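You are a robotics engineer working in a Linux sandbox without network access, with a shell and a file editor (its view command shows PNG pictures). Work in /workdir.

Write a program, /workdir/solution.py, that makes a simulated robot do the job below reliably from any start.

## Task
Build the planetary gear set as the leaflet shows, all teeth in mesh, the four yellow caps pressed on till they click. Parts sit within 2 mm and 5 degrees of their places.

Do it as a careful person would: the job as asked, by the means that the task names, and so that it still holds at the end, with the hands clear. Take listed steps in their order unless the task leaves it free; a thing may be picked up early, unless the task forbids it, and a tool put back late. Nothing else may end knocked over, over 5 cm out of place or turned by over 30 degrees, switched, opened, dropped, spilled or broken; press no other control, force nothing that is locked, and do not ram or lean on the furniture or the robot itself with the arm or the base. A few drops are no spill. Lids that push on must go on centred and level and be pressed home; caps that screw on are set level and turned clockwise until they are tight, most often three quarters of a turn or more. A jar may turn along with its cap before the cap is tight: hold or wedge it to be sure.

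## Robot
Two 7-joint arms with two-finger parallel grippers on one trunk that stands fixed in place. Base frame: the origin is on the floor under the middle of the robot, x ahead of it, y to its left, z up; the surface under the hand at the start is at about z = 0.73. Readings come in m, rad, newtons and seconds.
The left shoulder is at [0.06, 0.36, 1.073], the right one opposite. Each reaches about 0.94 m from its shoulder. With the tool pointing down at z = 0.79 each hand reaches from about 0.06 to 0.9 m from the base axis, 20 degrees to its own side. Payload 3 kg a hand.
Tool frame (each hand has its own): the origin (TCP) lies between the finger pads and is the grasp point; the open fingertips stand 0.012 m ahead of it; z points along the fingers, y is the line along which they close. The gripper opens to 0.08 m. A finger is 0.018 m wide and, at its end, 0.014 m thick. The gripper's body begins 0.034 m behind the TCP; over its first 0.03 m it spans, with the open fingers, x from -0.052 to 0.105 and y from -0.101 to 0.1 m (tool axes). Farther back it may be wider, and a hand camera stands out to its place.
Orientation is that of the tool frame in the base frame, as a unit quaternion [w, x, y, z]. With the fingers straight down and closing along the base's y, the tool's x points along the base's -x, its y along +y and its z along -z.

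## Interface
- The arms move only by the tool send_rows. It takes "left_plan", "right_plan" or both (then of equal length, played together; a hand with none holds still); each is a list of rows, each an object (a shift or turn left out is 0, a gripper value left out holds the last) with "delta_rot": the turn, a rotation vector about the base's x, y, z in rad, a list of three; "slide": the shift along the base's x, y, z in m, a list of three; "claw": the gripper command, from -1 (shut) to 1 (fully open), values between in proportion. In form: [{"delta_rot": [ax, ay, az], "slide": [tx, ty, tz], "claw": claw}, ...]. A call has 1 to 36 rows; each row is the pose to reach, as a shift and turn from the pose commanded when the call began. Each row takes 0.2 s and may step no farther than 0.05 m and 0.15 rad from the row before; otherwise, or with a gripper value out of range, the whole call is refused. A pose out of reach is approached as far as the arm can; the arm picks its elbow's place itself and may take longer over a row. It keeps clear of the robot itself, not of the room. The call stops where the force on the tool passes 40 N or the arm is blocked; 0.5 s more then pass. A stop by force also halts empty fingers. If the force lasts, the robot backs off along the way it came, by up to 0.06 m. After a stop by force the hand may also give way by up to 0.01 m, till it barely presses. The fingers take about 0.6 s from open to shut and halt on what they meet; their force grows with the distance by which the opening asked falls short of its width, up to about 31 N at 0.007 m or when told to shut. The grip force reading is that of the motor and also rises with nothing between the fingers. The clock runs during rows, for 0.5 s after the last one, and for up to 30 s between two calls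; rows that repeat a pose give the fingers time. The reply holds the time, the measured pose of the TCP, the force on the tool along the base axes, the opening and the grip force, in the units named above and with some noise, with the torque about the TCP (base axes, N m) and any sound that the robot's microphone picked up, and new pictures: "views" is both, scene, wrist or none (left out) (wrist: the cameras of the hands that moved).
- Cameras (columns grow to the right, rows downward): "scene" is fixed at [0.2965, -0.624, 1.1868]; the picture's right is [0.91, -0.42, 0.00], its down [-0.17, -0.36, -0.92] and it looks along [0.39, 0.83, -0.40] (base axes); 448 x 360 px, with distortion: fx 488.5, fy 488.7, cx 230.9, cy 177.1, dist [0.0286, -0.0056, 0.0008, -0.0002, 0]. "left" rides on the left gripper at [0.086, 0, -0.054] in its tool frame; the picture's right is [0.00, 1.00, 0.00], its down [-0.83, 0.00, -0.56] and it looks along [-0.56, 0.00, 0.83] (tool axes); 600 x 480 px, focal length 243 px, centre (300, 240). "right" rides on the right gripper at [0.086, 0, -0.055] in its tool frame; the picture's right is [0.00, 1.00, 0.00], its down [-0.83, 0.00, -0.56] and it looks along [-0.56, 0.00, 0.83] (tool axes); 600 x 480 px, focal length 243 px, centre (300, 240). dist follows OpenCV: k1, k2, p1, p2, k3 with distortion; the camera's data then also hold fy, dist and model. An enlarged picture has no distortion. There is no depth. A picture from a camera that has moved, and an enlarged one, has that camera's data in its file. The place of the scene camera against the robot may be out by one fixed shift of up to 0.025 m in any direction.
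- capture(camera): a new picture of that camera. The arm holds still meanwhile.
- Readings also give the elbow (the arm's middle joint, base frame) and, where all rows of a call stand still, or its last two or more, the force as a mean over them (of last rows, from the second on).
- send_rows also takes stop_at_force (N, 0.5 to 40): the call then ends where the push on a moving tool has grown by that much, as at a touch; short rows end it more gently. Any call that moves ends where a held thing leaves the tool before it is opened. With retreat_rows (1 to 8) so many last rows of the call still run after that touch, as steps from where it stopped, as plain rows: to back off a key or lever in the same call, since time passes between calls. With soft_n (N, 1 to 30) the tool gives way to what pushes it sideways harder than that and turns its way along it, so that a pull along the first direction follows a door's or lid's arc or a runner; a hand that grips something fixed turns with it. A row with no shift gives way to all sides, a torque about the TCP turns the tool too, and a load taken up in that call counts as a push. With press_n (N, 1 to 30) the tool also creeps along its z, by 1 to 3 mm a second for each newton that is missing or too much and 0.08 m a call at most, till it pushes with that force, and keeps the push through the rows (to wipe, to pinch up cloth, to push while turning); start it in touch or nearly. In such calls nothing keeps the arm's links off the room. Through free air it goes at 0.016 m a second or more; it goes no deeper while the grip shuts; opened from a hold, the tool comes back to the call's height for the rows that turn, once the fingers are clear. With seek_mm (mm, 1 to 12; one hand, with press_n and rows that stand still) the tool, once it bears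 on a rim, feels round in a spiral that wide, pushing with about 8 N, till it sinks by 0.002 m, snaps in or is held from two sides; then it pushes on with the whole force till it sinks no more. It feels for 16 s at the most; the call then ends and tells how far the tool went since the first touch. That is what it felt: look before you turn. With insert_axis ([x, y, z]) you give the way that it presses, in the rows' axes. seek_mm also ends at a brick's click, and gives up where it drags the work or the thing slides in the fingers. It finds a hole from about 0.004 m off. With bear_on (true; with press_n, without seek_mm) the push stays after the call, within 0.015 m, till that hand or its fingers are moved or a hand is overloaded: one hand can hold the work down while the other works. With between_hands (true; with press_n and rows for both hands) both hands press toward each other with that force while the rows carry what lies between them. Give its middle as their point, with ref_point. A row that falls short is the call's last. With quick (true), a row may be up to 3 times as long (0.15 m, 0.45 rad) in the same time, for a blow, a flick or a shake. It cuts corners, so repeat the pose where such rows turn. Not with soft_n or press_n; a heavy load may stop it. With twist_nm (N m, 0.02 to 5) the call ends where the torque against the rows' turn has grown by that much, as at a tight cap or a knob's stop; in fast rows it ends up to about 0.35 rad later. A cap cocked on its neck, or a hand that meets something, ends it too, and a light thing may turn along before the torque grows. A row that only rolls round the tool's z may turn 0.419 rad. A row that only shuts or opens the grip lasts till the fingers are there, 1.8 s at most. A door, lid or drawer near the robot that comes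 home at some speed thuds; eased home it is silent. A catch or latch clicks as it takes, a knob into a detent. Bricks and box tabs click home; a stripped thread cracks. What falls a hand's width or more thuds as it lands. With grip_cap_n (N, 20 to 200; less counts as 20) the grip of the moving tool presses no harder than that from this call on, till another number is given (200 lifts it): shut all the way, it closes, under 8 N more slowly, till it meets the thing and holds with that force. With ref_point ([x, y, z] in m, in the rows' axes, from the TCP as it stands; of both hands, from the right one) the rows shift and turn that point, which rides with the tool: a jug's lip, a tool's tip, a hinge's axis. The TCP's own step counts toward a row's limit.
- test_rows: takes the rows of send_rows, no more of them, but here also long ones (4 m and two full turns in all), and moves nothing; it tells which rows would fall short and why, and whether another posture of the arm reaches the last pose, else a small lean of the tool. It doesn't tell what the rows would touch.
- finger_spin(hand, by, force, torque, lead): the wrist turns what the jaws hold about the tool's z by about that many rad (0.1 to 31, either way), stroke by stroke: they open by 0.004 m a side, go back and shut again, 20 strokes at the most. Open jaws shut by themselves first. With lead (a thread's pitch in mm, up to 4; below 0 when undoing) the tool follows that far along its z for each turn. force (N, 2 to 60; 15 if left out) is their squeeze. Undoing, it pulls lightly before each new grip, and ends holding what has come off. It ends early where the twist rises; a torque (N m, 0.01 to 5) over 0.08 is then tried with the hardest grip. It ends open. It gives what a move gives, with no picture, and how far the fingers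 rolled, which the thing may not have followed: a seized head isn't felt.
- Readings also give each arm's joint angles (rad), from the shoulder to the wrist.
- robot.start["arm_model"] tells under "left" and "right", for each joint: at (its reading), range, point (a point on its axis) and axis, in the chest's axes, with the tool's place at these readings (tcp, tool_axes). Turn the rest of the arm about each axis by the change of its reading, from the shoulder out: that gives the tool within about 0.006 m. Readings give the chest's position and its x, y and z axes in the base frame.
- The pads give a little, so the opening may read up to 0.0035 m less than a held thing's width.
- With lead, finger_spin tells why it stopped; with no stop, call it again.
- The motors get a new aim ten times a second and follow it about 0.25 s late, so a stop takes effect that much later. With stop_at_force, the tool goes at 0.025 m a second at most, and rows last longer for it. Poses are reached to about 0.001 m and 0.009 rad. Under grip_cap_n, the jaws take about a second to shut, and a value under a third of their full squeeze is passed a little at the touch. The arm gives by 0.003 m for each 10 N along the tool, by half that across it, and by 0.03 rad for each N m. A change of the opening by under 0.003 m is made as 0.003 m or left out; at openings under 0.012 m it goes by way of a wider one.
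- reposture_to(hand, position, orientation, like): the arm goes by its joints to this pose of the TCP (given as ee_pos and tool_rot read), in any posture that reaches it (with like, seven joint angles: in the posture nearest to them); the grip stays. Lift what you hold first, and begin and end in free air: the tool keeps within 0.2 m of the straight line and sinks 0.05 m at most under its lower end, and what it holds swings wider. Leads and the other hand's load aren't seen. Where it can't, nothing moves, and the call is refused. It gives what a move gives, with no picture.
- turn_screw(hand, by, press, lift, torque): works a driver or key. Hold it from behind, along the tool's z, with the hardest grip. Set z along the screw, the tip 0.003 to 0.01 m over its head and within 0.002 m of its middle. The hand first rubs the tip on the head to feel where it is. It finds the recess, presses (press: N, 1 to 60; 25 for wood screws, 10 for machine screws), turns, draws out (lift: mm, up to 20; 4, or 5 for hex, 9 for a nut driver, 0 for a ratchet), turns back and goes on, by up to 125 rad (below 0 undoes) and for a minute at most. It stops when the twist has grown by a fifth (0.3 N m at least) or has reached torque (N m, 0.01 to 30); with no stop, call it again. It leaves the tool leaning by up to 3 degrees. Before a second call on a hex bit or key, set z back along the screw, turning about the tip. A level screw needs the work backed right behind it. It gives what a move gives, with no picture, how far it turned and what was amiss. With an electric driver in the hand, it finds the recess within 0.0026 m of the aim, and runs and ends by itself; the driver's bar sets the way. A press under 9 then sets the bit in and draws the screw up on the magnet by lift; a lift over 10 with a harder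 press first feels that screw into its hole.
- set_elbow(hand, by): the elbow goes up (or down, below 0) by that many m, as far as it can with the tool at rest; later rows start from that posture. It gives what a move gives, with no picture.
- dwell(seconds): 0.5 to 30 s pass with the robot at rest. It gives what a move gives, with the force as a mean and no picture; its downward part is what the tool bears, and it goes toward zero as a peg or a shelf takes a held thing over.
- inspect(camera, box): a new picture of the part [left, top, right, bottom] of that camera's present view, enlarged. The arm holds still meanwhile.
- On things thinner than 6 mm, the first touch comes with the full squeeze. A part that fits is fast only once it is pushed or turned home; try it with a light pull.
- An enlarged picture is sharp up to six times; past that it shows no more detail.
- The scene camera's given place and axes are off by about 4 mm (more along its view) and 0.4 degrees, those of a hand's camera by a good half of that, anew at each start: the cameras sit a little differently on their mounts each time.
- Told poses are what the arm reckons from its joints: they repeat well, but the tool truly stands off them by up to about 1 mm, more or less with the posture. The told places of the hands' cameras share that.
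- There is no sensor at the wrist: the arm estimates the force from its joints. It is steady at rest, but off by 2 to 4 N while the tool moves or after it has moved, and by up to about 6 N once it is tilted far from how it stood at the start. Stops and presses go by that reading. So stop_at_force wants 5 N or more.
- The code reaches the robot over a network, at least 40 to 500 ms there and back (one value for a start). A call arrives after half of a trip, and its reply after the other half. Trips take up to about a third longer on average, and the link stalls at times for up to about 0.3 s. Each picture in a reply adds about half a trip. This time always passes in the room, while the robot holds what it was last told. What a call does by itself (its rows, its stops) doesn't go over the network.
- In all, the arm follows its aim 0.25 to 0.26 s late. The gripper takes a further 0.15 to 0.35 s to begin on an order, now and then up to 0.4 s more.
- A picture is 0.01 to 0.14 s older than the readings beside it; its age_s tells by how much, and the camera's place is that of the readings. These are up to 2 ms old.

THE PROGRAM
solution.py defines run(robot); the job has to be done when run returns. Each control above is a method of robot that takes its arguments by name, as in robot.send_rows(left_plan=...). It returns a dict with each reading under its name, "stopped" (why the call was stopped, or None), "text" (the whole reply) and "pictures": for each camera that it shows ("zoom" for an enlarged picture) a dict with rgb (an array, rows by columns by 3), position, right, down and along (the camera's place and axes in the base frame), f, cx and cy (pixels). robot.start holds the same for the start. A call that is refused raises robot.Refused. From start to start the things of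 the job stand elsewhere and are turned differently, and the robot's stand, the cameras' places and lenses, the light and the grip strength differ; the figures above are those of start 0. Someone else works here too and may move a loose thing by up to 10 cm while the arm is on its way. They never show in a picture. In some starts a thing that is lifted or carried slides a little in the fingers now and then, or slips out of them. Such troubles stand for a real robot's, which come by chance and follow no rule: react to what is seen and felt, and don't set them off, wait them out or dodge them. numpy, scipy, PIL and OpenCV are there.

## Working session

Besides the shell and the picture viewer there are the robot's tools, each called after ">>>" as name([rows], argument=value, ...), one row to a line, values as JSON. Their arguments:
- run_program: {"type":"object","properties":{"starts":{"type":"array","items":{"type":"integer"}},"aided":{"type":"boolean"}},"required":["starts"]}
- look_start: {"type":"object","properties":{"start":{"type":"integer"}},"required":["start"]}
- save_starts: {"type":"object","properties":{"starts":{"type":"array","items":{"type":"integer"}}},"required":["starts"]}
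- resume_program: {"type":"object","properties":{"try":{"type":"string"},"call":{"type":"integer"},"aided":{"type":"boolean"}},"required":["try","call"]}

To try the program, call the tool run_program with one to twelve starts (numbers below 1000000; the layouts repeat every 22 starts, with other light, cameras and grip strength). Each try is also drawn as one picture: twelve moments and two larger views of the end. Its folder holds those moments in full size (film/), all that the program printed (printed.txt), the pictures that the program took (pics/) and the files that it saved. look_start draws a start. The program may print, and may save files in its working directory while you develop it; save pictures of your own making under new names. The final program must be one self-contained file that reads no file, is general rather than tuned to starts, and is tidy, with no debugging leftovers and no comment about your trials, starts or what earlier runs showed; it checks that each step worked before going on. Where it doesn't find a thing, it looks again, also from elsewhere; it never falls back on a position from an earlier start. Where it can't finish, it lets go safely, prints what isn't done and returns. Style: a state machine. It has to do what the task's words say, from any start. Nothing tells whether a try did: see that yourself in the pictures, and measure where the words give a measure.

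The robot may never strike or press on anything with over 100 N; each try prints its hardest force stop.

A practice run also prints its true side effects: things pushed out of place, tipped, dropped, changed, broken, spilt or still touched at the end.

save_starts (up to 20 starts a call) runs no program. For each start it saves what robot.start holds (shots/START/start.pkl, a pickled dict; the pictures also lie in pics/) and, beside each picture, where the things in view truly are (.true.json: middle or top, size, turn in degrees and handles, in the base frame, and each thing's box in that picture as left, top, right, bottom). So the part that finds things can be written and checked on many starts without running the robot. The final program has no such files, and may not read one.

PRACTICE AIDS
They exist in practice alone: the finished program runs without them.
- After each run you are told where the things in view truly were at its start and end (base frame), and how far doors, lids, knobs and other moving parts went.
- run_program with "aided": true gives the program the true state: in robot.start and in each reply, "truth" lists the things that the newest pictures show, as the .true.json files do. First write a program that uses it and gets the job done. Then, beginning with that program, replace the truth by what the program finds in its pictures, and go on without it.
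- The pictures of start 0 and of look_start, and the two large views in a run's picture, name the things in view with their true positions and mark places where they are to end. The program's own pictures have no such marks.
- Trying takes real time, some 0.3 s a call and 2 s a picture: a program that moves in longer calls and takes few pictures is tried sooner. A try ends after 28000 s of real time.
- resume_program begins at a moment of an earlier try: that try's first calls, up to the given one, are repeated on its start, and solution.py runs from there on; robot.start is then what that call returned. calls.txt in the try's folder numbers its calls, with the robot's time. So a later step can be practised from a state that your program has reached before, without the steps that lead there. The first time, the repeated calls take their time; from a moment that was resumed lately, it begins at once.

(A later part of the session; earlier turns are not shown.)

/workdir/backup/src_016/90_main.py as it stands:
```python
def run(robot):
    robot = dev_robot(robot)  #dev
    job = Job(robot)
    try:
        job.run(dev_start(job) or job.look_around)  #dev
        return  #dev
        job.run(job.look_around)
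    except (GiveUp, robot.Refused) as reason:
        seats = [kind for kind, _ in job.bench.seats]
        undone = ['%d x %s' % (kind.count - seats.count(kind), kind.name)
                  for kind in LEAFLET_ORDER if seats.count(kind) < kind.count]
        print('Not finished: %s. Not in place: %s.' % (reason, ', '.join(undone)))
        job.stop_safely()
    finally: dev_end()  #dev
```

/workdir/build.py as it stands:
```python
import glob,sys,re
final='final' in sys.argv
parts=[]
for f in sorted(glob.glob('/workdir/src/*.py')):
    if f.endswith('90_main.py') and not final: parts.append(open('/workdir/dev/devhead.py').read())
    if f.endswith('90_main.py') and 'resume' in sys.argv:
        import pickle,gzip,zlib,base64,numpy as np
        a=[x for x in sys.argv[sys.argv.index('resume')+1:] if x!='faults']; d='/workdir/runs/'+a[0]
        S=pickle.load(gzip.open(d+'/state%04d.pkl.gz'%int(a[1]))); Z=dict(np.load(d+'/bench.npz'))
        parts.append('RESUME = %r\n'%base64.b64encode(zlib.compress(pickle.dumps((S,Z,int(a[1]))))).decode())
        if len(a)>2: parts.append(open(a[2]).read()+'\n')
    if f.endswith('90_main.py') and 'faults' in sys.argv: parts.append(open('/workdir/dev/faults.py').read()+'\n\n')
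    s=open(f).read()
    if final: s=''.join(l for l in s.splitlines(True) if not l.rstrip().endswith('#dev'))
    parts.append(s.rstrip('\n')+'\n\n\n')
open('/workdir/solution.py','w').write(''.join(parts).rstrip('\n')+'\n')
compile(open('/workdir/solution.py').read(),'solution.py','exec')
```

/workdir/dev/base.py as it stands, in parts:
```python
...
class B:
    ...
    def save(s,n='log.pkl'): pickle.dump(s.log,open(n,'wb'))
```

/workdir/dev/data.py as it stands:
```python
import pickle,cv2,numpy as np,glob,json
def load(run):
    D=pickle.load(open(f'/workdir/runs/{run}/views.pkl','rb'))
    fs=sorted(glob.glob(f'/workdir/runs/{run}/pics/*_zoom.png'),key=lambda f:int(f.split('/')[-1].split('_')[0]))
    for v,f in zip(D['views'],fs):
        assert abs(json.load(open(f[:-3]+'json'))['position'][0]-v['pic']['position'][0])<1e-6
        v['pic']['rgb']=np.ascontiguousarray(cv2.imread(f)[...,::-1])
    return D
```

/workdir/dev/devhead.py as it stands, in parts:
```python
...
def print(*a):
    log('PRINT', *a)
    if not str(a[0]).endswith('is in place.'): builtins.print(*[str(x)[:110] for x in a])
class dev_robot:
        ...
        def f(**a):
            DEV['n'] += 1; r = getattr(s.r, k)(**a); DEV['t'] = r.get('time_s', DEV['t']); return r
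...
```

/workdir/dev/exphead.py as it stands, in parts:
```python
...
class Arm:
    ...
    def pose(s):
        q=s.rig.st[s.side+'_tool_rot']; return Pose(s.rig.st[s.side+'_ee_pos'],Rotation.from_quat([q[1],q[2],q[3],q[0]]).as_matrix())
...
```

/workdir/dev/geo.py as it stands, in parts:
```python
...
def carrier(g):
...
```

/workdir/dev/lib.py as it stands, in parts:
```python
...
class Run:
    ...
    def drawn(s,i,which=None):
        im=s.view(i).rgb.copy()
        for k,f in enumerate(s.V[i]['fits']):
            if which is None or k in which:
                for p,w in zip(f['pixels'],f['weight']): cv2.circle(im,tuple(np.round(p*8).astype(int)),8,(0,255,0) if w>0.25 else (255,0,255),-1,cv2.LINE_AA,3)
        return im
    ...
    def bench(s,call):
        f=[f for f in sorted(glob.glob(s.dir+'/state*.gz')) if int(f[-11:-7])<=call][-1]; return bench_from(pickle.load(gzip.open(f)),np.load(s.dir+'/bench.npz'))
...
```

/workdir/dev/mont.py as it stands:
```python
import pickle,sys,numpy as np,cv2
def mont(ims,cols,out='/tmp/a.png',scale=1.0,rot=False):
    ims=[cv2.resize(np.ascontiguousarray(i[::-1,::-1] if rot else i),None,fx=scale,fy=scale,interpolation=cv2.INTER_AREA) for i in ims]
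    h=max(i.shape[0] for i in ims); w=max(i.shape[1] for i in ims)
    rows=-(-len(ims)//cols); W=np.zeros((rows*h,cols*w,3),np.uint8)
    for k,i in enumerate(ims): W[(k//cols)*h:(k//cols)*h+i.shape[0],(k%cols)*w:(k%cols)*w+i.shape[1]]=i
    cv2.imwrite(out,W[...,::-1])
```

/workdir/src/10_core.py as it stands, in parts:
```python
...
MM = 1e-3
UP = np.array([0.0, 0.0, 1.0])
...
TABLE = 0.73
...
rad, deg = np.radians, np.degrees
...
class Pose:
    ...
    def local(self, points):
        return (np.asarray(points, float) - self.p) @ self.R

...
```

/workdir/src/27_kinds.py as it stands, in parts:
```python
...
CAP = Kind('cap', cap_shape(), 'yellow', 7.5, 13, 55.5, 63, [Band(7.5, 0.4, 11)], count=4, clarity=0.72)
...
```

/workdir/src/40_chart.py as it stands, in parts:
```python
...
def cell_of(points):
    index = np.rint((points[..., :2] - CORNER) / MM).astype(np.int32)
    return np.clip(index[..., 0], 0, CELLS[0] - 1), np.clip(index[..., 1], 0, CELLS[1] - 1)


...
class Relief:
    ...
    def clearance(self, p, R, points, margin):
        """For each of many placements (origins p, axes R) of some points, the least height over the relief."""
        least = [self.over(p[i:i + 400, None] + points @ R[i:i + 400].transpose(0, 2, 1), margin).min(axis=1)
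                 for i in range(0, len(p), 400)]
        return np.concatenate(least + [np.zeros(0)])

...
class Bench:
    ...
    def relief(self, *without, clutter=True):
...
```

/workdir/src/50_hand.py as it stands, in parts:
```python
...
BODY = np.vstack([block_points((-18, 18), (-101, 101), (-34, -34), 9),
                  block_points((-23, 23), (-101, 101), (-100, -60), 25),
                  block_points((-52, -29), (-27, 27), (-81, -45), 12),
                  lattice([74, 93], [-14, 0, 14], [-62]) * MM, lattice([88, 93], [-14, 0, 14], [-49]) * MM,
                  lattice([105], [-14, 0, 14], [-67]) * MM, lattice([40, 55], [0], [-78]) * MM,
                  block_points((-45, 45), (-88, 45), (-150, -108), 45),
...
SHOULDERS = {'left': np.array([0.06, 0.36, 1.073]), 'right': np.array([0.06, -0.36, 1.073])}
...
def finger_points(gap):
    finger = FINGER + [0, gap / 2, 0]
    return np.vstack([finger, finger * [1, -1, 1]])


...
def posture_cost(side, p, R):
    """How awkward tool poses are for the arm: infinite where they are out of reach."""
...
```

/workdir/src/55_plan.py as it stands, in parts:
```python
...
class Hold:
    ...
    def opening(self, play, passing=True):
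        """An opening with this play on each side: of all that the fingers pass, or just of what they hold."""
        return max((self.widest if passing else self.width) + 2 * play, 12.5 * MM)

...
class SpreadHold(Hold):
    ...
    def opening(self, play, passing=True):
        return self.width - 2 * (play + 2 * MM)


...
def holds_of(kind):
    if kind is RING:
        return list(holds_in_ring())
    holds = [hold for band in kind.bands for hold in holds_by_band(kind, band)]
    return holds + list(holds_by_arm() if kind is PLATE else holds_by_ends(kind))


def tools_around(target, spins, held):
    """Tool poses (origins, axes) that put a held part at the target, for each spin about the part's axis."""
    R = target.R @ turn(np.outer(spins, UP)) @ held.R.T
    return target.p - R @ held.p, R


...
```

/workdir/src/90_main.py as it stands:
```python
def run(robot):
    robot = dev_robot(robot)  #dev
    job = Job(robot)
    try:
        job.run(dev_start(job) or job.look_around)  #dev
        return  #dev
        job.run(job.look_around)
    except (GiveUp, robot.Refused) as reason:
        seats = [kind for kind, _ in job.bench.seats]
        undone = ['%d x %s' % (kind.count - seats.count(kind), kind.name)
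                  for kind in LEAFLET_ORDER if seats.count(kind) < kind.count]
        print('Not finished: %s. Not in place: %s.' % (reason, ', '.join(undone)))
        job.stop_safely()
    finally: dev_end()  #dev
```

```bash
cd /workdir; cut -c1-190 runs/020_start9/log.txt | head -90
```

```text
stock [('pilot', [616, 270, 745], 0), ('cap', [825, -215, 746], 0), ('cap', [768, -290, 745], 0), ('cap', [753, -149, 746], 0), ('cap', [618, -326, 746], 0)] missing ['carrier plate']
== locate carrier plate None call 500 t 0 rt 653
 #502 l t755 p [783.1 123.3 856.4] e [ 0.3  0.4 -0. ] 0.4 F [0.3, -0.1, -0.4] gap 40.1/0N el 9/274 j 0.3,0.9,0.1   
   examine [734.76 139.27 750.07] carrier plate [(0.79, 170, np.float64(0.0)), (0.79, 170, np.float64(0.0)), (0.79, 170, np.float64(0.0)), (0.79, 170, np.float64(0.0))]
   v0 carrier plate q 0.79 n 330 at [733.3 139.  740.2] tilt 170.4 examine hover 0.0 support 1.32
== choose carrier plate None call 503 t 755.0 rt 667
 #505 l t768 p [707.6 138.2 789.3] e [ 1.   0.7 -0.3] 0.2 F [-0.1, -2.4, 0.9] gap 40.1/0N el 4/277 j 0.3,0.8,0.0   
   plan left cost 12.8 direct False tilt 170 pitch 175 held [-28.6    0.    10.09] lean -4 roll -3 twist 28 gap 24.0
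== take carrier plate None call 505 t 768.4 rt 675
 #506 l t770 p [707.5 138.3 789.1] e [-0.1  0.1 -0.2] 0.1 F [0.3, -2.1, 0.7] gap 24.1/0N el 4/277 j 0.3,0.8,0.0   
   v1 carrier plate q 0.74 n 218 at [733.5 138.5 740.3] tilt 170.4 pregrasp shift [ 0.14 -0.46  0.15]
 #508 l t771 p [707.  137.2 781. ] e [0.1 0.7 1.2] 0.4 F [-0.1, 0.2, -0.4] gap 24.1/0N el 4/277 j 0.3,0.8,0.0   
 #509 l t773 p [705.8 134.9 759. ] e [-1.2 -0.6 -0.8] 0.2 F [0.4, -0.6, 1.2] gap 24.1/0N el 4/273 j 0.3,0.9,0.0 stop_at_force  
 #510 l t774 p [705.9 134.8 759.3] e [ 0.1 -0.1  0.3] 0.1 F [0.8, -1.0, 1.5] gap 16.7/29N el 4/273 j 0.3,0.9,0.0   
 #511 l t776 p [706.4 134.8 784. ] e [ 0.5  0.  -0.7] 0.1 F [-0.7, 0.0, -1.0] gap 16.7/29N el 4/275 j 0.3,0.8,0.0   
   v2 carrier plate q 0.74 n 142 at [734.2 138.3 765. ] tilt 170.1 held moved [-0.08 -0.11  0.01] 0.5
== set_down carrier plate None call 512 t 775.5 rt 683
 #514 l t779 p [429.2  40.9 771.3] e [0.2 0.6 0.4] 0.2 F [0.2, -0.4, -1.6] gap 16.7/29N el 30/245 j 0.5,0.5,0.2   
   v3 carrier plate q 0.75 n 142 at [449.1  19.8 754.3] tilt 174.7 held moved [ 0.01  0.26 -0.1 ] 0.1
   park tilt 175 rise 0.0 above 15.3
 #516 l t782 p [428.6  40.8 756. ] e [0.4 0.9 0.2] 0.1 F [-0.6, 0.6, 0.8] gap 16.7/29N el 30/238 j 0.5,0.5,0.1 stop_at_force  
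 #517 l t783 p [428.6  40.9 755.9] e [ 0.   0.1 -0.1] 0.0 F [-0.3, -0.1, 0.2] gap 26.5/0N el 30/238 j 0.5,0.5,0.1   
 #518 l t785 p [429.2  40.9 796.3] e [0.6 0.  0.4] 0.0 F [0.0, 0.5, -1.3] gap 26.5/0N el 29/256 j 0.5,0.4,0.2   
== locate carrier plate None call 518 t 784.9 rt 693
 #520 l t787 p [486.1 -13.6 848.6] e [-1.1 -0.4 -0.2] 0.3 F [-0.4, 0.0, -0.1] gap 26.5/0N el 28/250 j 0.5,0.4,0.2   
   examine [449.43  20.64 739.21] carrier plate [(0.79, 180, np.float64(-0.3))]
   v4 carrier plate q 0.79 n 314 at [450.1  20.3 737.3] tilt 179.5 examine hover -0.3 support 1.32
== choose carrier plate None call 521 t 786.6 rt 698
 #523 l t794 p [428.7  -2.1 777.7] e [ 1.6  0.7 -0.4] 0.3 F [-0.4, 0.6, -0.4] gap 26.5/0N el -119/101 j 1.7,0.7,-0.8   
   plan left cost 5.6 direct False tilt 180 pitch 145 held [-24.72   0.    21.38] lean 35 roll -0 twist 90 gap 24.0
== take carrier plate None call 523 t 794.2 rt 703
 #524 l t796 p [427.9  -2.4 777.9] e [-0.8 -0.3  0.2] 0.1 F [-0.7, 0.9, 0.6] gap 23.5/0N el -119/101 j 1.7,0.7,-0.8   
   v5 carrier plate q 0.76 n 261 at [450.   19.5 737.6] tilt 179.7 pregrasp shift [-0.1  -0.79  0.25]
 #526 l t797 p [427.2  -2.9 768.6] e [0.1 0.7 0.2] 0.3 F [-1.2, 0.8, 0.5] gap 23.5/0N el -123/95 j 1.7,0.8,-0.8   
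 #527 l t799 p [426.9  -3.7 748.4] e [-0.3  0.   0. ] 0.4 F [-1.7, 0.8, 0.5] gap 23.5/0N el -157/73 j 1.8,0.9,-0.8 stop_at_force  
 #528 l t800 p [426.7  -3.5 748.4] e [-0.2  0.2  0. ] 0.6 F [-0.9, 1.2, -0.1] gap 16.7/29N el -158/73 j 1.8,0.9,-0.8   
 #529 l t802 p [427.1  -3.4 768. ] e [ 0.4  0.1 -0.4] 0.2 F [-0.9, 0.6, -2.1] gap 16.7/29N el -173/75 j 1.9,0.9,-0.9   
   v6 carrier plate q 0.76 n 56 at [450.   19.3 757.6] tilt 179.7 held moved [-0.67  0.6  -0.15] 0.1
== set_down carrier plate None call 530 t 801.5 rt 710
   elbow raised, now -131
 #533 l t808 p [462.8  41.5 804.6] e [-0.1 -0.3  0.1] 0.3 F [-1.8, -2.0, -4.0] gap 16.7/29N el 57/340 j -0.0,0.8,0.3   
   v7 carrier plate q 0.82 n 53 at [449.8  19.  781.1] tilt 59.7 held moved [ 0.11 -0.65  0.21] 0.3
   park tilt 60 rise 0.0 above 14.1
 #535 l t811 p [462.9  41.7 790.6] e [-0.   0.5  0.8] 0.1 F [-1.9, -2.6, -3.1] gap 16.7/30N el 57/339 j -0.0,0.9,0.3 stop_at_force  
 #536 l t812 p [463.   41.8 790.6] e [0.1 0.1 0. ] 0.0 F [-1.9, -2.5, -2.1] gap 26.9/0N el 57/339 j -0.0,0.9,0.3   
 #537 l t814 p [462.4  41.3 830.5] e [-0.6 -0.5 -0.1] 0.0 F [-0.5, -1.0, -4.0] gap 26.9/0N el 56/342 j -0.0,0.8,0.3   
== locate carrier plate None call 537 t 813.9 rt 724
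 #539 l t820 p [499.8   9.5 849.1] e [0.5 0.5 0.3] 0.3 F [-0.3, -0.5, 0.6] gap 26.9/0N el 0/237 j 0.7,0.4,-0.0   
   examine [449.69  19.46 767.81] carrier plate [(0.72, 1, np.float64(-0.4))]
   v8 carrier plate q 0.72 n 404 at [455.1  28.7 737.6] tilt 0.7 examine hover -0.3 support 1.20
== choose carrier plate None call 540 t 819.5 rt 732
 #542 l t826 p [454.1  29.3 779.2] e [-0.7  0.8 -0.3] 0.3 F [0.7, 0.5, 0.5] gap 26.9/0N el 32/245 j 0.5,0.5,0.2   
   plan left cost 0.7 direct True tilt 1 pitch 0 held [ 0.   0.  19.4] lean -0 roll 1 twist -37 gap 40.0
== take carrier plate None call 542 t 825.7 rt 737
 #543 l t827 p [454.5  29.  779.5] e [ 0.4 -0.3  0.3] 0.1 F [0.2, 0.0, 0.9] gap 39.8/0N el 32/245 j 0.5,0.5,0.2   
   v9 carrier plate q 0.73 n 410 at [455.   28.5 737.4] tilt 0.1 pregrasp shift [-0.13 -0.19 -0.19]
 #545 l t828 p [455.5  28.5 769.6] e [0.8 0.1 0.3] 0.2 F [0.4, -0.4, 0.8] gap 39.8/0N el 32/241 j 0.5,0.5,0.2   
 #546 l t830 p [455.7  28.8 749.6] e [0.8 0.4 0.3] 0.2 F [-0.7, -0.7, 1.0] gap 39.8/0N el 32/233 j 0.5,0.6,0.1 stop_at_force  
 #547 l t832 p [455.7  28.8 749.6] e [0. 0. 0.] 0.0 F [-1.3, -0.8, 1.0] gap 33.3/29N el 32/233 j 0.5,0.6,0.1   
 #548 l t833 p [455.6  29.  769.6] e [-0.1  0.2 -0. ] 0.2 F [-0.6, -0.9, -2.0] gap 33.3/29N el 32/241 j 0.5,0.5,0.2   
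   v10 carrier plate q 0.70 n 300 at [454.9  28.6 757.5] tilt 0.0 held moved [ 0.9  -0.57  0.11] 0.1
== carry carrier plate None call 549 t 832.9 rt 744
 #551 l t836 p [687.4  44.5 834.1] e [ 1.1  0.2 -0.3] 0.3 F [-0.5, -0.8, -0.1] gap 33.3/29N el -4/231 j 0.5,0.8,-0.0   
== line_up carrier plate None call 551 t 836.4 rt 748
   v11 carrier plate q 0.66 n 301 at [687.1  44.4 822.1] tilt 0.4 held moved [0.09 0.08 0.07] 0.0
   v11 carrier q 0.57 n 809 at [686.9  44.4 769.9] tilt 0.0 carrier moved [ 0.65 -0.24  0.02] 0.00
   off [ 0.18  0.07 13.79] askew 0.4 phase 0
 #553 l t838 p [686.6  44.7 819.6] e [-0.4  0.7 -0.7] 0.2 F [0.1, 0.2, 0.1] gap 33.3/29N el -3/230 j 0.5,0.8,-0.0   
   v12 carrier plate q 0.63 n 301 at [686.5  44.5 807.8] tilt 0.1 held moved [ 0.02 -0.01 -0.01] 0.1
   v12 carrier q 0.52 n 686 at [686.8  44.4 769.9] tilt 0.0 carrier moved [-0.14  0.02  0.04] -0.12
   off [-0.27  0.12 -0.63] askew 0.3 phase 0
== insert carrier plate None call 554 t 838.4 rt 752
 #555 l t842 p [687.1  44.2 800.3] e [0.2 0.2 0.9] 0.2 F [-0.9, -1.8, 1.2] gap 33.3/29N el -3/227 j 0.5,0.8,-0.0 stop_at_force  
   above seat 1.0 [0.19 0.16 0.92]
   v13 carrier plate q 0.41 n 302 at [687.1  44.2 788.3] tilt 0.1 held moved [ 0.01 -0.09  0.  ] 0.2
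   above seat 1.0
 #557 l t845 p [687.1  44.2 800.3] e [-0.1  0.4  0. ] 0.6 F [-0.4, -1.0, 1.3] gap 38.1/0N el -3/227 j 0.5,0.8,-0.0   
 #558 l t847 p [686.9  44.7 854.7] e [-0.2  0.5 -0.6] 0.0 F [-0.4, 0.3, 0.1] gap 38.1/0N el -3/235 j 0.5,0.7,-0.0   
== check carrier plate None call 558 t 847.0 rt 768
   v14 carrier q 0.56 n 681 at [686.7  44.6 770.2] tilt 0.0 carrier moved [-0.14  0.23  0.33] 0.10
   v14 carrier plate q 0.59 n 175 at [686.9  44.4 788.1] tilt 0.3 seat off [ 0.28 -0.21  0.39] height 0.86
PRINT The carrier plate is in place.
== choose carrier plate None call 559 t 847.0 rt 769
 #560 l t852 p [ 380.1  359.7 1029.9] e [ 0.1 -0.3 -0.1] 0.1 F [0.5, -1.1, -0.7] gap 38.1/0N el 49/409 j 0.2,-0.7,-0.2   
   elbow raised, now 47
 #563 r t859 p [ 823.9 -215.3  784.1] e [-1.3 -0.4 -0.2] 0.3 F [1.2, -0.6, 0.2] gap 36.4/0N el -10/-290 j 0.2,1.1,-0.1   
   plan right cost 1.0 direct True tilt 0 pitch 0 held [ 0.   0.  15.2] lean 0 roll 0 twist 0 gap 22.0
== take cap 1 call 563 t 858.7 rt 778
 #564 r t860 p [ 823.9 -215.4  785.5] e [ 0.  -0.1  1.4] 0.0 F [0.2, -0.8, 0.7] gap 22.4/0N el -11/-290 j 0.2,1.1,-0.1   
   v15 cap q 0.80 n 100 at [ 825.1 -214.8  745.7] tilt 0.4 pregrasp shift [-0.13  0.    0.14]
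```

```bash
cd /workdir; python3 build.py resume 016_start8 552
```

```text
(no output)
```

>>> resume_program(try="016_start8", call=552)

```text
start 8: the program ran to its end; ended at 865 s after 47 calls; force stops 0; side effects: none; picture: runs/021_start8/film.png
truly, at the start (base frame, m): planet carrier middle [0.656, 0.083, 0.77], turned 123.0 degrees; thrust ring middle [0.632, 0.261, 0.749], turned -97.0 degrees; sun gear middle [0.646, 0.416, 0.754], turned 134.0 degrees; ring gear middle [0.834, 0.424, 0.754], turned -92.0 degrees; carrier plate middle [0.783, 0.261, 0.746], turned -102.0 degrees; pilot bearing middle [0.698, 0.319, 0.744], turned -147.0 degrees; flanged bush middle [0.578, -0.31, 0.739], turned 153.0 degrees; planet gear middle [0.822, -0.119, 0.746], turned -47.0 degrees; flanged bush middle [0.627, -0.167, 0.748], turned -24.0 degrees; planet gear middle [0.775, -0.197, 0.746], turned 1.0 degrees; flanged bush middle [0.813, -0.33, 0.738], turned 167.0 degrees; planet gear middle [0.658, -0.052, 0.746], turned 163.0 degrees; flanged bush middle [0.663, -0.294, 0.748], turned -136.0 degrees; planet gear middle [0.814, -0.023, 0.742], turned 71.0 degrees; retaining cap middle [0.634, -0.219, 0.745], turned -47.0 degrees; retaining cap middle [0.723, -0.089, 0.745], turned -171.0 degrees
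truly, at the end (base frame, m): planet carrier middle [0.656, 0.083, 0.77], turned 123.0 degrees; thrust ring middle [0.656, 0.083, 0.764], turned -111.0 degrees; sun gear middle [0.656, 0.083, 0.781], turned 120.0 degrees; ring gear middle [0.657, 0.083, 0.777], turned -89.0 degrees; carrier plate middle [0.656, 0.084, 0.788], turned -148.0 degrees; pilot bearing middle [0.698, 0.319, 0.744], turned -147.0 degrees; flanged bush middle [0.64, 0.109, 0.771], turned -122.0 degrees; planet gear middle [0.64, 0.109, 0.773], turned 62.0 degrees; flanged bush middle [0.672, 0.058, 0.771], turned -86.0 degrees; planet gear middle [0.672, 0.058, 0.773], turned 114.0 degrees; flanged bush middle [0.631, 0.067, 0.771], turned 3.0 degrees; planet gear middle [0.682, 0.099, 0.773], turned -131.0 degrees; flanged bush middle [0.681, 0.099, 0.771], turned -110.0 degrees; planet gear middle [0.631, 0.067, 0.773], turned 76.0 degrees; retaining cap middle [0.64, 0.109, 0.792], turned 61.0 degrees; retaining cap middle [0.672, 0.058, 0.792], turned -174.0 degrees
Not finished: no hand can take the cap. Not in place: 1 x cap, 1 x pilot bearing.
```

```bash
cd /workdir; cut -c1-170 runs/021_start8/log.txt | head -40; python3 build.py resume 016_start3 623
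```

```text
stock [('pilot', [698, 318, 745], 0), ('cap', [705, 16, 737], 92)] missing []
== choose None None call 552 t 0 rt 894
== shove cap 3 call 552 t 0 rt 894
 #553 r t765 p [ 379.6 -359.9 1029.5] e [-0.4  0.1 -0.5] 0.5 F [1.3, 0.7, 0.5] gap 19.8/0N el 1/-361 j 0.0,-0.7,-0.0   
 #555 l t770 p [684.4  -9.1 798.5] e [ 0.1 -0.  -0.3] 0.2 F [0.6, -0.4, -0.1] gap 20.0/0N el 26/211 j 0.4,1.1,0.2   
 #556 l t771 p [684.4  -9.  798.5] e [0.  0.1 0. ] 0.1 F [0.6, -0.5, 0.2] gap 0.0/32N el 26/211 j 0.4,1.1,0.2   
 #557 l t776 p [710.8   6.4 749.2] e [0.6 0.5 0.4] 0.2 F [1.0, -0.8, 1.0] gap 0.0/32N el 15/207 j 0.4,1.3,0.2 stop_at_force  
 #558 l t778 p [710.4   5.9 798.7] e [-0.4 -0.5 -0.5] 0.1 F [2.8, 0.3, -0.2] gap 0.0/32N el 18/211 j 0.4,1.2,0.2   
== locate cap 3 call 558 t 777.8 rt 914
 #560 l t780 p [729.  -25.9 841.9] e [ 0.4 -0.   0.6] 0.4 F [0.4, -0.9, -0.1] gap 0.0/33N el 38/238 j 0.3,1.0,0.4   
   examine [725.4   27.5  737.21] cap [(0.75, 91, np.float64(1.8))]
   v0 cap q 0.75 n 92 at [733.6  35.  738.2] tilt 90.9 examine hover 0.6 support 1.05
== choose cap 3 call 561 t 780.0 rt 918
== shove cap 3 call 561 t 780.0 rt 919
 #562 l t787 p [ 379.1  359.7 1029.4] e [-0.9 -0.3 -0.6] 0.4 F [1.0, -0.6, 0.1] gap 0.0/33N el -36/324 j -0.2,-0.7,0.2   
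 #564 r t792 p [713.3  10.7 801.4] e [0.  0.3 1.6] 0.5 F [0.0, -0.6, 1.6] gap 19.8/0N el 13/-238 j 0.4,1.0,0.1   
 #565 r t793 p [712.9  10.7 800.8] e [-0.4  0.  -0.6] 0.2 F [0.3, -1.3, 1.3] gap 0.0/32N el 13/-238 j 0.4,1.0,0.1   
 #566 r t798 p [739.6  25.2 749.2] e [ 0.4 -0.2 -0.6] 0.0 F [-0.4, 0.2, 0.9] gap 0.0/33N el 6/-224 j 0.4,1.3,0.1 stop_at_force  
 #567 r t799 p [740.1  25.5 799.5] e [0.5 0.3 0.3] 0.1 F [0.3, -0.3, 0.0] gap 0.0/32N el 7/-227 j 0.4,1.2,0.1   
== locate cap 3 call 567 t 799.2 rt 937
 #569 r t803 p [781.8  47.1 850.5] e [-0.2  0.7  0.5] 0.4 F [-0.3, -0.5, 0.4] gap 0.0/32N el 10/-202 j 0.5,1.1,0.1   
   examine [754.41  46.97 738.17] cap [(0.43, 114, np.float64(-15.3))]
== search cap 3 call 570 t 802.6 rt 942
 #572 r t805 p [712.9  45.2 922.4] e [-1.3 -1.  -0.9] 0.2 F [1.0, 0.2, -0.4] gap 0.0/33N el 14/-219 j 0.5,0.8,0.1   
 #574 r t809 p [ 379.3 -359.4 1029.9] e [-0.7  0.6 -0.1] 0.4 F [0.2, 0.9, 0.0] gap 0.0/33N el 25/-385 j 0.1,-0.7,-0.1   
 #576 l t814 p [810.   72.5 829.7] e [ 0.2 -0.6  0.1] 0.3 F [1.7, -0.2, 1.1] gap 0.0/32N el 34/259 j 0.2,1.1,0.3   
   examine [865.18 126.32 735.94] cap [(0.69, 91, np.float64(2.2)), (0.4, 89, np.float64(19.7))]
   v3 cap q 0.69 n 95 at [864.6 127.5 738.1] tilt 90.8 examine hover 0.6 support 0.96
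 #579 l t819 p [834.6 169.6 830.8] e [ 0.   1.6 -0.3] 0.2 F [0.6, -1.4, -0.4] gap 0.0/32N el 36/335 j -0.0,1.0,0.3   
   examine [865.18 126.32 735.94] cap [(0.74, 90, np.float64(0.3)), (0.74, 90, np.float64(0.2)), (0.74, 90, np.float64(0.2))]
   v4 cap q 0.74 n 99 at [864.2 127.1 737.7] tilt 90.1 examine hover 0.2 support 1.03
== choose cap 3 call 580 t 819.0 rt 961
== shove cap 3 call 580 t 819.0 rt 962
 #582 l t827 p [855.  159.  798.4] e [-0.6 -0.   0.3] 0.7 F [1.0, -0.4, 0.2] gap 0.0/33N el 75/354 j -0.1,1.1,0.4   
 #583 l t828 p [855.3 158.9 798. ] e [ 0.3 -0.1 -0.4] 0.3 F [0.6, -1.0, 0.3] gap 0.0/32N el 75/354 j -0.1,1.1,0.4   
 #584 l t833 p [850.4 129.  750.8] e [-0.  -0.5  2.7] 0.4 F [0.4, 1.4, 5.0] gap 0.0/33N el 66/329 j 0.0,1.3,0.4 stop_at_force  
 #585 l t834 p [850.5 130.  798. ] e [ 0.1  1.  -2.8] 0.2 F [0.0, 0.5, -0.2] gap 0.0/33N el 74/339 j -0.0,1.1,0.4   
== locate cap 3 call 585 t 834.5 rt 977
   elbow raised, now 26
 #588 l t839 p [802.8  51.1 831. ] e [-0.4 -0.7  0.4] 0.3 F [0.9, 0.8, 0.3] gap 0.0/33N el -2/217 j 0.5,1.1,-0.1   
```

>>> resume_program(try="016_start3", call=623)

```text
start 3: the program ran to its end; ended at 1100 s after 56 calls; force stops 0; side effects: none; picture: runs/022_start3/film.png
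truly, at the start (base frame, m): planet carrier middle [0.578, 0.127, 0.77], turned -16.0 degrees; thrust ring middle [0.587, 0.292, 0.749], turned -92.0 degrees; sun gear middle [0.591, 0.453, 0.754], turned 29.0 degrees; ring gear middle [0.699, 0.487, 0.754], turned 9.0 degrees; carrier plate middle [0.737, 0.258, 0.746], turned 80.0 degrees; pilot bearing middle [0.524, 0.394, 0.739], turned -57.0 degrees; flanged bush middle [0.662, -0.088, 0.748], turned -19.0 degrees; planet gear middle [0.652, -0.152, 0.746], turned 81.0 degrees; flanged bush middle [0.756, -0.244, 0.748], turned -92.0 degrees; planet gear middle [0.787, -0.156, 0.743], turned -171.0 degrees; flanged bush middle [0.529, -0.225, 0.743], turned 51.0 degrees; planet gear middle [0.579, -0.163, 0.746], turned -79.0 degrees; flanged bush middle [0.722, -0.028, 0.748], turned 28.0 degrees; planet gear middle [0.76, 0.029, 0.741], turned -113.0 degrees; retaining cap middle [0.619, 0.014, 0.745], turned 98.0 degrees; retaining cap middle [0.592, -0.054, 0.745], turned -58.0 degrees
truly, at the end (base frame, m): planet carrier middle [0.578, 0.127, 0.77], turned -15.0 degrees; thrust ring middle [0.578, 0.127, 0.764], turned -145.0 degrees; sun gear middle [0.578, 0.127, 0.781], turned 144.0 degrees; ring gear middle [0.579, 0.128, 0.777], turned -57.0 degrees; carrier plate middle [0.578, 0.127, 0.788], turned -106.0 degrees; pilot bearing middle [0.578, 0.127, 0.802], turned -52.0 degrees; flanged bush middle [0.586, 0.156, 0.771], turned -72.0 degrees; planet gear middle [0.607, 0.119, 0.773], turned 49.0 degrees; flanged bush middle [0.57, 0.098, 0.771], turned -37.0 degrees; planet gear middle [0.549, 0.135, 0.773], turned 172.0 degrees; flanged bush middle [0.549, 0.135, 0.771], turned 21.0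 degrees; planet gear middle [0.586, 0.156, 0.773], turned -19.0 degrees; flanged bush middle [0.607, 0.119, 0.771], turned 35.0 degrees; planet gear middle [0.57, 0.099, 0.773], turned 112.0 degrees; retaining cap middle [0.57, 0.098, 0.792], turned 45.0 degrees; retaining cap middle [0.586, 0.156, 0.792], turned -126.0 degrees
The gear set is built.
```

```bash
cd /workdir; cut -c1-170 runs/022_start3/log.txt | head -40
```

```text
stock [('pilot', [563, 158, 791], 87)] missing []
== choose None None call 623 t 0 rt 1132
 #625 l t1024 p [559.  157.4 839.3] e [-0.3  0.3 -0.2] 0.4 F [-1.2, 2.0, -0.9] gap 0.0/25N el -12/254 j 0.7,0.4,-0.3   
   plan left cost 14.4 direct False tilt 87 pitch 90 held [-4. -5. 18.] lean -20 roll 3 twist -88 gap 17.0
== take pilot bearing None call 625 t 1023.5 rt 1138
 #626 l t1025 p [559.  157.3 839.4] e [ 0.  -0.1  0.1] 0.2 F [-1.3, 2.0, -0.9] gap 17.0/0N el -12/254 j 0.7,0.4,-0.3   
   v0 pilot bearing q 0.69 n 128 at [562.8 157.6 791.2] tilt 88.4 pregrasp shift [ 0.17 -0.81 -0.06]
 #628 l t1026 p [560.6 156.2 829. ] e [ 0.6  0.1 -0.4] 0.3 F [-0.2, 2.1, -0.9] gap 17.0/0N el -14/248 j 0.7,0.4,-0.3   
 #629 l t1028 p [560.3 156.6 809.4] e [-0.7  0.9 -0. ] 0.3 F [-1.8, 2.1, -1.0] gap 17.0/0N el -16/241 j 0.7,0.5,-0.3 stop_at_force  
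 #630 l t1030 p [560.5 156.2 809.7] e [ 0.2 -0.4  0.3] 0.1 F [-0.4, 1.2, -0.9] gap 9.6/33N el -16/241 j 0.7,0.5,-0.3   
 #631 l t1031 p [560.3 156.2 842.6] e [-0.2  0.  -0.2] 0.1 F [-1.2, 2.0, -2.5] gap 9.6/33N el -12/254 j 0.7,0.4,-0.2   
   v1 pilot bearing q 0.65 n 84 at [561.5 158.3 824.3] tilt 88.7 held moved [ 0.24  1.34 -1.74] 2.7
== set_down pilot bearing None call 632 t 1031.3 rt 1161
 #634 l t1036 p [398.5  29.1 779. ] e [ 0.   1.  -0.3] 0.2 F [0.1, 2.2, -0.3] gap 9.6/33N el -12/212 j 0.9,0.4,-0.1   
   v2 pilot bearing q 0.72 n 87 at [400.7  26.3 760.6] tilt 88.1 held moved [ 0.33 -0.53  1.2 ] 4.6
   park tilt 88 rise 0.0 above 14.4
 #636 l t1038 p [398.9  28.7 765.1] e [ 0.7 -0.   0.6] 0.1 F [-0.8, 1.9, 1.4] gap 9.6/33N el -12/205 j 0.9,0.4,-0.1 stop_at_force  
 #637 l t1040 p [398.9  28.7 765.1] e [0. 0. 0.] 0.0 F [-0.6, 1.9, -0.2] gap 19.6/0N el -12/205 j 0.9,0.4,-0.1   
 #638 l t1042 p [398.2  29.6 805. ] e [-0.7  0.9 -0.1] 0.0 F [-0.4, 0.5, -1.2] gap 19.6/0N el -10/228 j 0.9,0.3,-0.1   
== locate pilot bearing None call 638 t 1041.6 rt 1183
 #640 l t1043 p [439.1 -11.  834.9] e [-0.2 -0.4 -0.4] 0.3 F [-0.9, 1.4, -0.9] gap 19.6/0N el -11/221 j 0.9,0.4,-0.1   
   examine [401.37  26.28 746.69] pilot bearing [(0.65, 92, np.float64(-4.0))]
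   v3 pilot bearing q 0.65 n 135 at [402.2  25.1 745.8] tilt 88.5 examine hover -0.3 support 0.96
== choose pilot bearing None call 641 t 1043.3 rt 1187
 #643 l t1050 p [401.9  24.9 777.8] e [0.5 0.6 0.4] 0.4 F [-1.6, 1.9, -1.1] gap 19.6/0N el -159/97 j 1.9,0.8,-0.9   
   plan left cost 4.0 direct False tilt 88 pitch 55 held [-4.1   0.    4.87] lean 33 roll 0 twist 89 gap 38.9
== take pilot bearing None call 643 t 1050.4 rt 1195
 #644 l t1052 p [401.8  24.8 777.9] e [-0.1 -0.1  0.1] 0.0 F [-1.4, 1.7, -1.2] gap 38.6/0N el -159/97 j 1.9,0.8,-0.9   
   v4 pilot bearing q 0.77 n 270 at [401.4  24.7 746.1] tilt 90.0 pregrasp shift [-0.78 -0.37  0.36]
 #646 l t1053 p [401.   22.5 767.9] e [ 0.4 -1.4  0.1] 0.2 F [-1.6, 2.7, -1.4] gap 38.6/0N el -165/90 j 1.9,0.8,-0.9   
 #647 l t1055 p [400.8  24.3 747.8] e [0.2 0.4 0. ] 0.6 F [-1.9, 1.8, -2.5] gap 38.6/0N el -182/76 j 1.9,0.9,-0.9 stop_at_force  
 #648 l t1056 p [400.9  24.4 747.8] e [0.1 0.1 0. ] 0.0 F [-1.8, 1.8, -2.4] gap 31.1/33N el -182/76 j 1.9,0.9,-0.9   
 #649 l t1058 p [400.8  24.5 768.3] e [-0.1  0.1  0.5] 0.0 F [-1.4, 2.9, -2.5] gap 31.1/33N el -182/85 j 2.0,0.8,-0.9   
   v5 pilot bearing q 0.74 n 261 at [401.3  25.3 766.6] tilt 90.1 held moved [-0.12 -0.38  0.49] 0.5
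== set_down pilot bearing None call 650 t 1057.9 rt 1207
   elbow raised, now -145
 #653 l t1065 p [399.8  24.7 760.5] e [-1.  -0.  -0.2] 0.7 F [-1.4, 2.9, -1.7] gap 31.1/33N el -22/169 j 0.9,0.6,-0.1   
   v6 pilot bearing q 0.82 n 261 at [399.5  24.7 758.8] tilt 153.0 held moved [-0.    0.03 -0.  ] 0.1
   park tilt 153 rise 2.5 above 17.1
 #655 l t1068 p [400.8  24.4 745.6] e [ 0.6  0.  -0.2] 0.5 F [-1.0, 2.0, -1.8] gap 31.1/33N el -21/164 j 0.9,0.7,-0.1 stop_at_force  
```

```bash
cd /workdir; sed -n '41,60p' runs/021_start8/log.txt | cut -c1-170; cd dev; cat > t24.py <<'EOF'
from lib import *
r=Run('021_start8')
for call in (561,580):
    B=r.bench(call); p=[p for p in B.loose if p.kind is CAP][0]
    print(B.carrier.pose.local(p.middle)*1e3, B.carrier.pose.R.T@p.pose.axis, p.middle, p.pose.axis)
    rel=B.relief(p,clutter=False)
    c=cell_of(p.middle); print(((rel.heights[c[0]-18:c[0]+19:3,c[1]-30:c[1]+31:3]-TABLE)*1e3).round().astype(int))
    for side in SHOULDERS:
        target=p.pose; level=np.cross(UP,target.axis)
        spins = rad(np.arange(0, 360, 10)) + np.arctan2(-level @ target.R[:, 0], level @ target.R[:, 1]); out=[]
        for h in holds_of(CAP):
            P,R=tools_around(target,spins,h.pose)
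            fits=(R[:, 2, 0] > -np.sin(rad(36))) & (R[:, 2, 2] < -np.cos(rad(53))) & (np.abs(R[:, 2, 1]) < 0.4)
            P,R=P[fits],R[fits]
            if not len(P): continue
            c=posture_cost(side,P,R); f=rel.clearance(P,R,finger_points(h.opening(2*MM)),MM); b=rel.clearance(P,R,BODY,4*MM)
            out+=[(min(f[i]-.8*MM,b[i]-1.5*MM)*1e3,f[i]*1e3,b[i]*1e3,c[i],deg(h.pitch),-deg(np.arcsin(R[i,2,0]))) for i in range(len(P)) if np.isfinite(c[i])]
        print(side,len(out)); print(np.array(sorted(out)[-3:]))
Image.fromarray(mont([r.drawn(0),r.drawn(4)],2) if False else np.hstack([r.drawn(0),r.drawn(4)])).save('/tmp/a.png')
EOF
python3 t24.py
```

```text
   examine [860.03 103.5  737.69] cap [(0.69, 92, np.float64(2.2)), (0.32, 152, np.float64(14.9))]
   v5 cap q 0.69 n 95 at [864.6 111.4 738.2] tilt 92.0 examine hover 0.6 support 0.96
== choose cap 3 call 589 t 839.1 rt 984
== shove cap 3 call 589 t 839.1 rt 984
 #591 l t845 p [854.6  82.2 798.5] e [-0.   0.7 -0.2] 0.4 F [1.2, -1.6, 0.3] gap 0.0/33N el 15/254 j 0.3,1.2,0.0   
 #592 l t846 p [854.5  82.2 798.4] e [-0.1  0.  -0.1] 0.2 F [0.8, -1.5, 0.5] gap 0.0/32N el 15/254 j 0.3,1.2,0.0   
 #593 l t851 p [854.9 109.8 751.5] e [ 0.3 -1.7  2.8] 0.3 F [1.2, -3.6, 5.1] gap 0.0/32N el 16/265 j 0.3,1.2,0.0 stop_at_force  
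 #594 l t852 p [854.2 111.3 798.4] e [-0.7  1.5 -3.1] 0.2 F [0.2, 0.0, -0.5] gap 0.0/33N el 18/269 j 0.3,1.1,0.0   
== locate cap 3 call 594 t 852.3 rt 999
 #596 l t855 p [810.7  81.5 835.7] e [ 0.9 -0.1  0.1] 0.5 F [0.5, 1.0, 1.1] gap 0.0/33N el -3/228 j 0.4,1.1,-0.1   
   examine [864.64 135.38 738.25] cap [(0.71, 93, np.float64(2.7)), (0.31, 125, np.float64(22.0))]
   v6 cap q 0.71 n 94 at [865.9 129.6 738.2] tilt 92.7 examine hover 0.6 support 0.98
== choose cap 3 call 597 t 855.1 rt 1003
== shove cap 3 call 597 t 855.1 rt 1004
PRINT Not finished: no hand can take the cap. Not in place: 1 x cap, 1 x pilot bearing.
 #598 l t860 p [810.5  81.4 886.2] e [-0.2  0.3  0.2] 0.2 F [0.2, 0.0, 0.1] gap 0.0/32N el -3/231 j 0.4,1.0,-0.1   
 #599 l t865 p [ 380.3  360.3 1029.8] e [ 0.3  0.3 -0.2] 0.4 F [1.3, -0.2, 0.3] gap 0.0/33N el 62/423 j 0.3,-0.7,-0.3   
[83.32 40.16  8.43] [-0.97 -0.25 -0.02] [0.73 0.03 0.74] [-0.73  0.69 -0.02]
[[ 0  0  0  0  0  0  0  0  0  0 15 15 15 15 15 15 15 15 15 15 15]
 [ 0  0  0  0  0  0  0  0  0  0  0 15 15 15 15 15 15 15 15 15 15]
 [ 0  0  0  0  0  0  0  0  0  0  0 15 15 15 15 15 15 15 15 15 15]
 [ 0  0  0  0  0  0  0  0  0  0  0  0 15 15 15 15 15 15 15 15 15]
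 [ 0  0  0  0  0  0  0  0  0  0  0  0 15 15 15 15 15 15 15 15 15]
 [ 0  0  0  0  0  0  0  0  0  0  0  0  0 15 15 15 15 15 15 15 15]
 [ 0  0  0  0  0  0  0  0  0  0  0  0  0  0 15 15 15 15 15 15 15]
 [ 0  0  0  0  0  0  0  0  0  0  0  0  0  0 15 15 15 15 15 15 15]
 [ 0  0  0  0  0  0  0  0  0  0  0  0  0  0  0 15 15 15 15 15 15]
 [ 0  0  0  0  0  0  0  0  0  0  0  0  0  0  0 15 15 15 15 15 15]
 [ 0  0  0  0  0  0  0  0  0  0  0  0  0  0  0  0 15 15 15 15  0]
 [ 0  0  0  0  0  0  0  0  0  0  0  0  0  0  0  0  0 15  0  0  0]
 [ 0  0  0  0  0  0  0  0  0  0  0  0  0  0  0  0  0  0  0  0  0]]
left 2511
[[ -3.61  -2.81   1.59   0.21 105.   -13.14]
 [ -3.61  -2.81   1.59   1.26 105.    13.14]
 [ -2.57  -1.77   0.6    0.01  95.    -3.76]]
right 3242
[[ -3.11  -2.31   3.95   0.73 120.    28.56]
 [ -3.11  -2.31  11.79   0.53 120.   -28.56]
 [ -2.57  -1.77   0.6    0.14  95.    -3.76]]
[ 74.15 199.72   7.94] [-1.   -0.07 -0.  ] [0.86 0.13 0.74] [-0.59  0.81 -0.  ]
[[ 0  0  0  0  0  0  0  0  0  0  0  0  0  0  0  0  0  0  0  0  0]
 [ 0  0  0  0  0  0  0  0  0  0  0  0  0  0  0  0  0  0  0  0  0]
 [ 0  0  0  0  0  0  0  0  0  0  0  0  0  0  0  0  0  0  0  0  0]
 [ 0  0  0  0  0  0  0  0  0  0  0  0  0  0  0  0  0  0  0  0  0]
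 [ 0  0  0  0  0  0  0  0  0  0  0  0  0  0  0  0  0  0  0  0  0]
 [ 0  0  0  0  0  0  0  0  0  0  0  0  0  0  0  0  0  0  0  0  0]
 [ 0  0  0  0  0  0  0  0  0  0  0  0  0  0  0  0  0  0  0  0  0]
 [ 0  0  0  0  0  0  0  0  0  0  0  0  0  0  0  0  0  0  0  0  0]
 [ 0  0  0  0  0  0  0  0  0  0  0  0  0  0  0  0  0  0  0  0  0]
 [ 0  0  0  0  0  0  0  0  0  0  0  0  0  0  0  0  0  0  0  0  0]
 [ 0  0  0  0  0  0  0  0  0  0  0  0  0  0  0  0  0  0  0  0  0]
 [14 14 14 12 12 12 12 12 12 12 12 12 12 12 12 12 12 12 12 12 12]
 [20 20 20 18 18 18 18 18 18 18 18 18 18 18 18 18 18 18 18 18 18]]
left 704
[[-21.44  -7.8  -19.94   0.06  55.    32.73]
 [-21.31  -4.44 -19.81   0.48  90.   -50.  ]
 [-20.37  -5.38 -18.87   0.48  90.   -50.  ]]
right 0
[]
```

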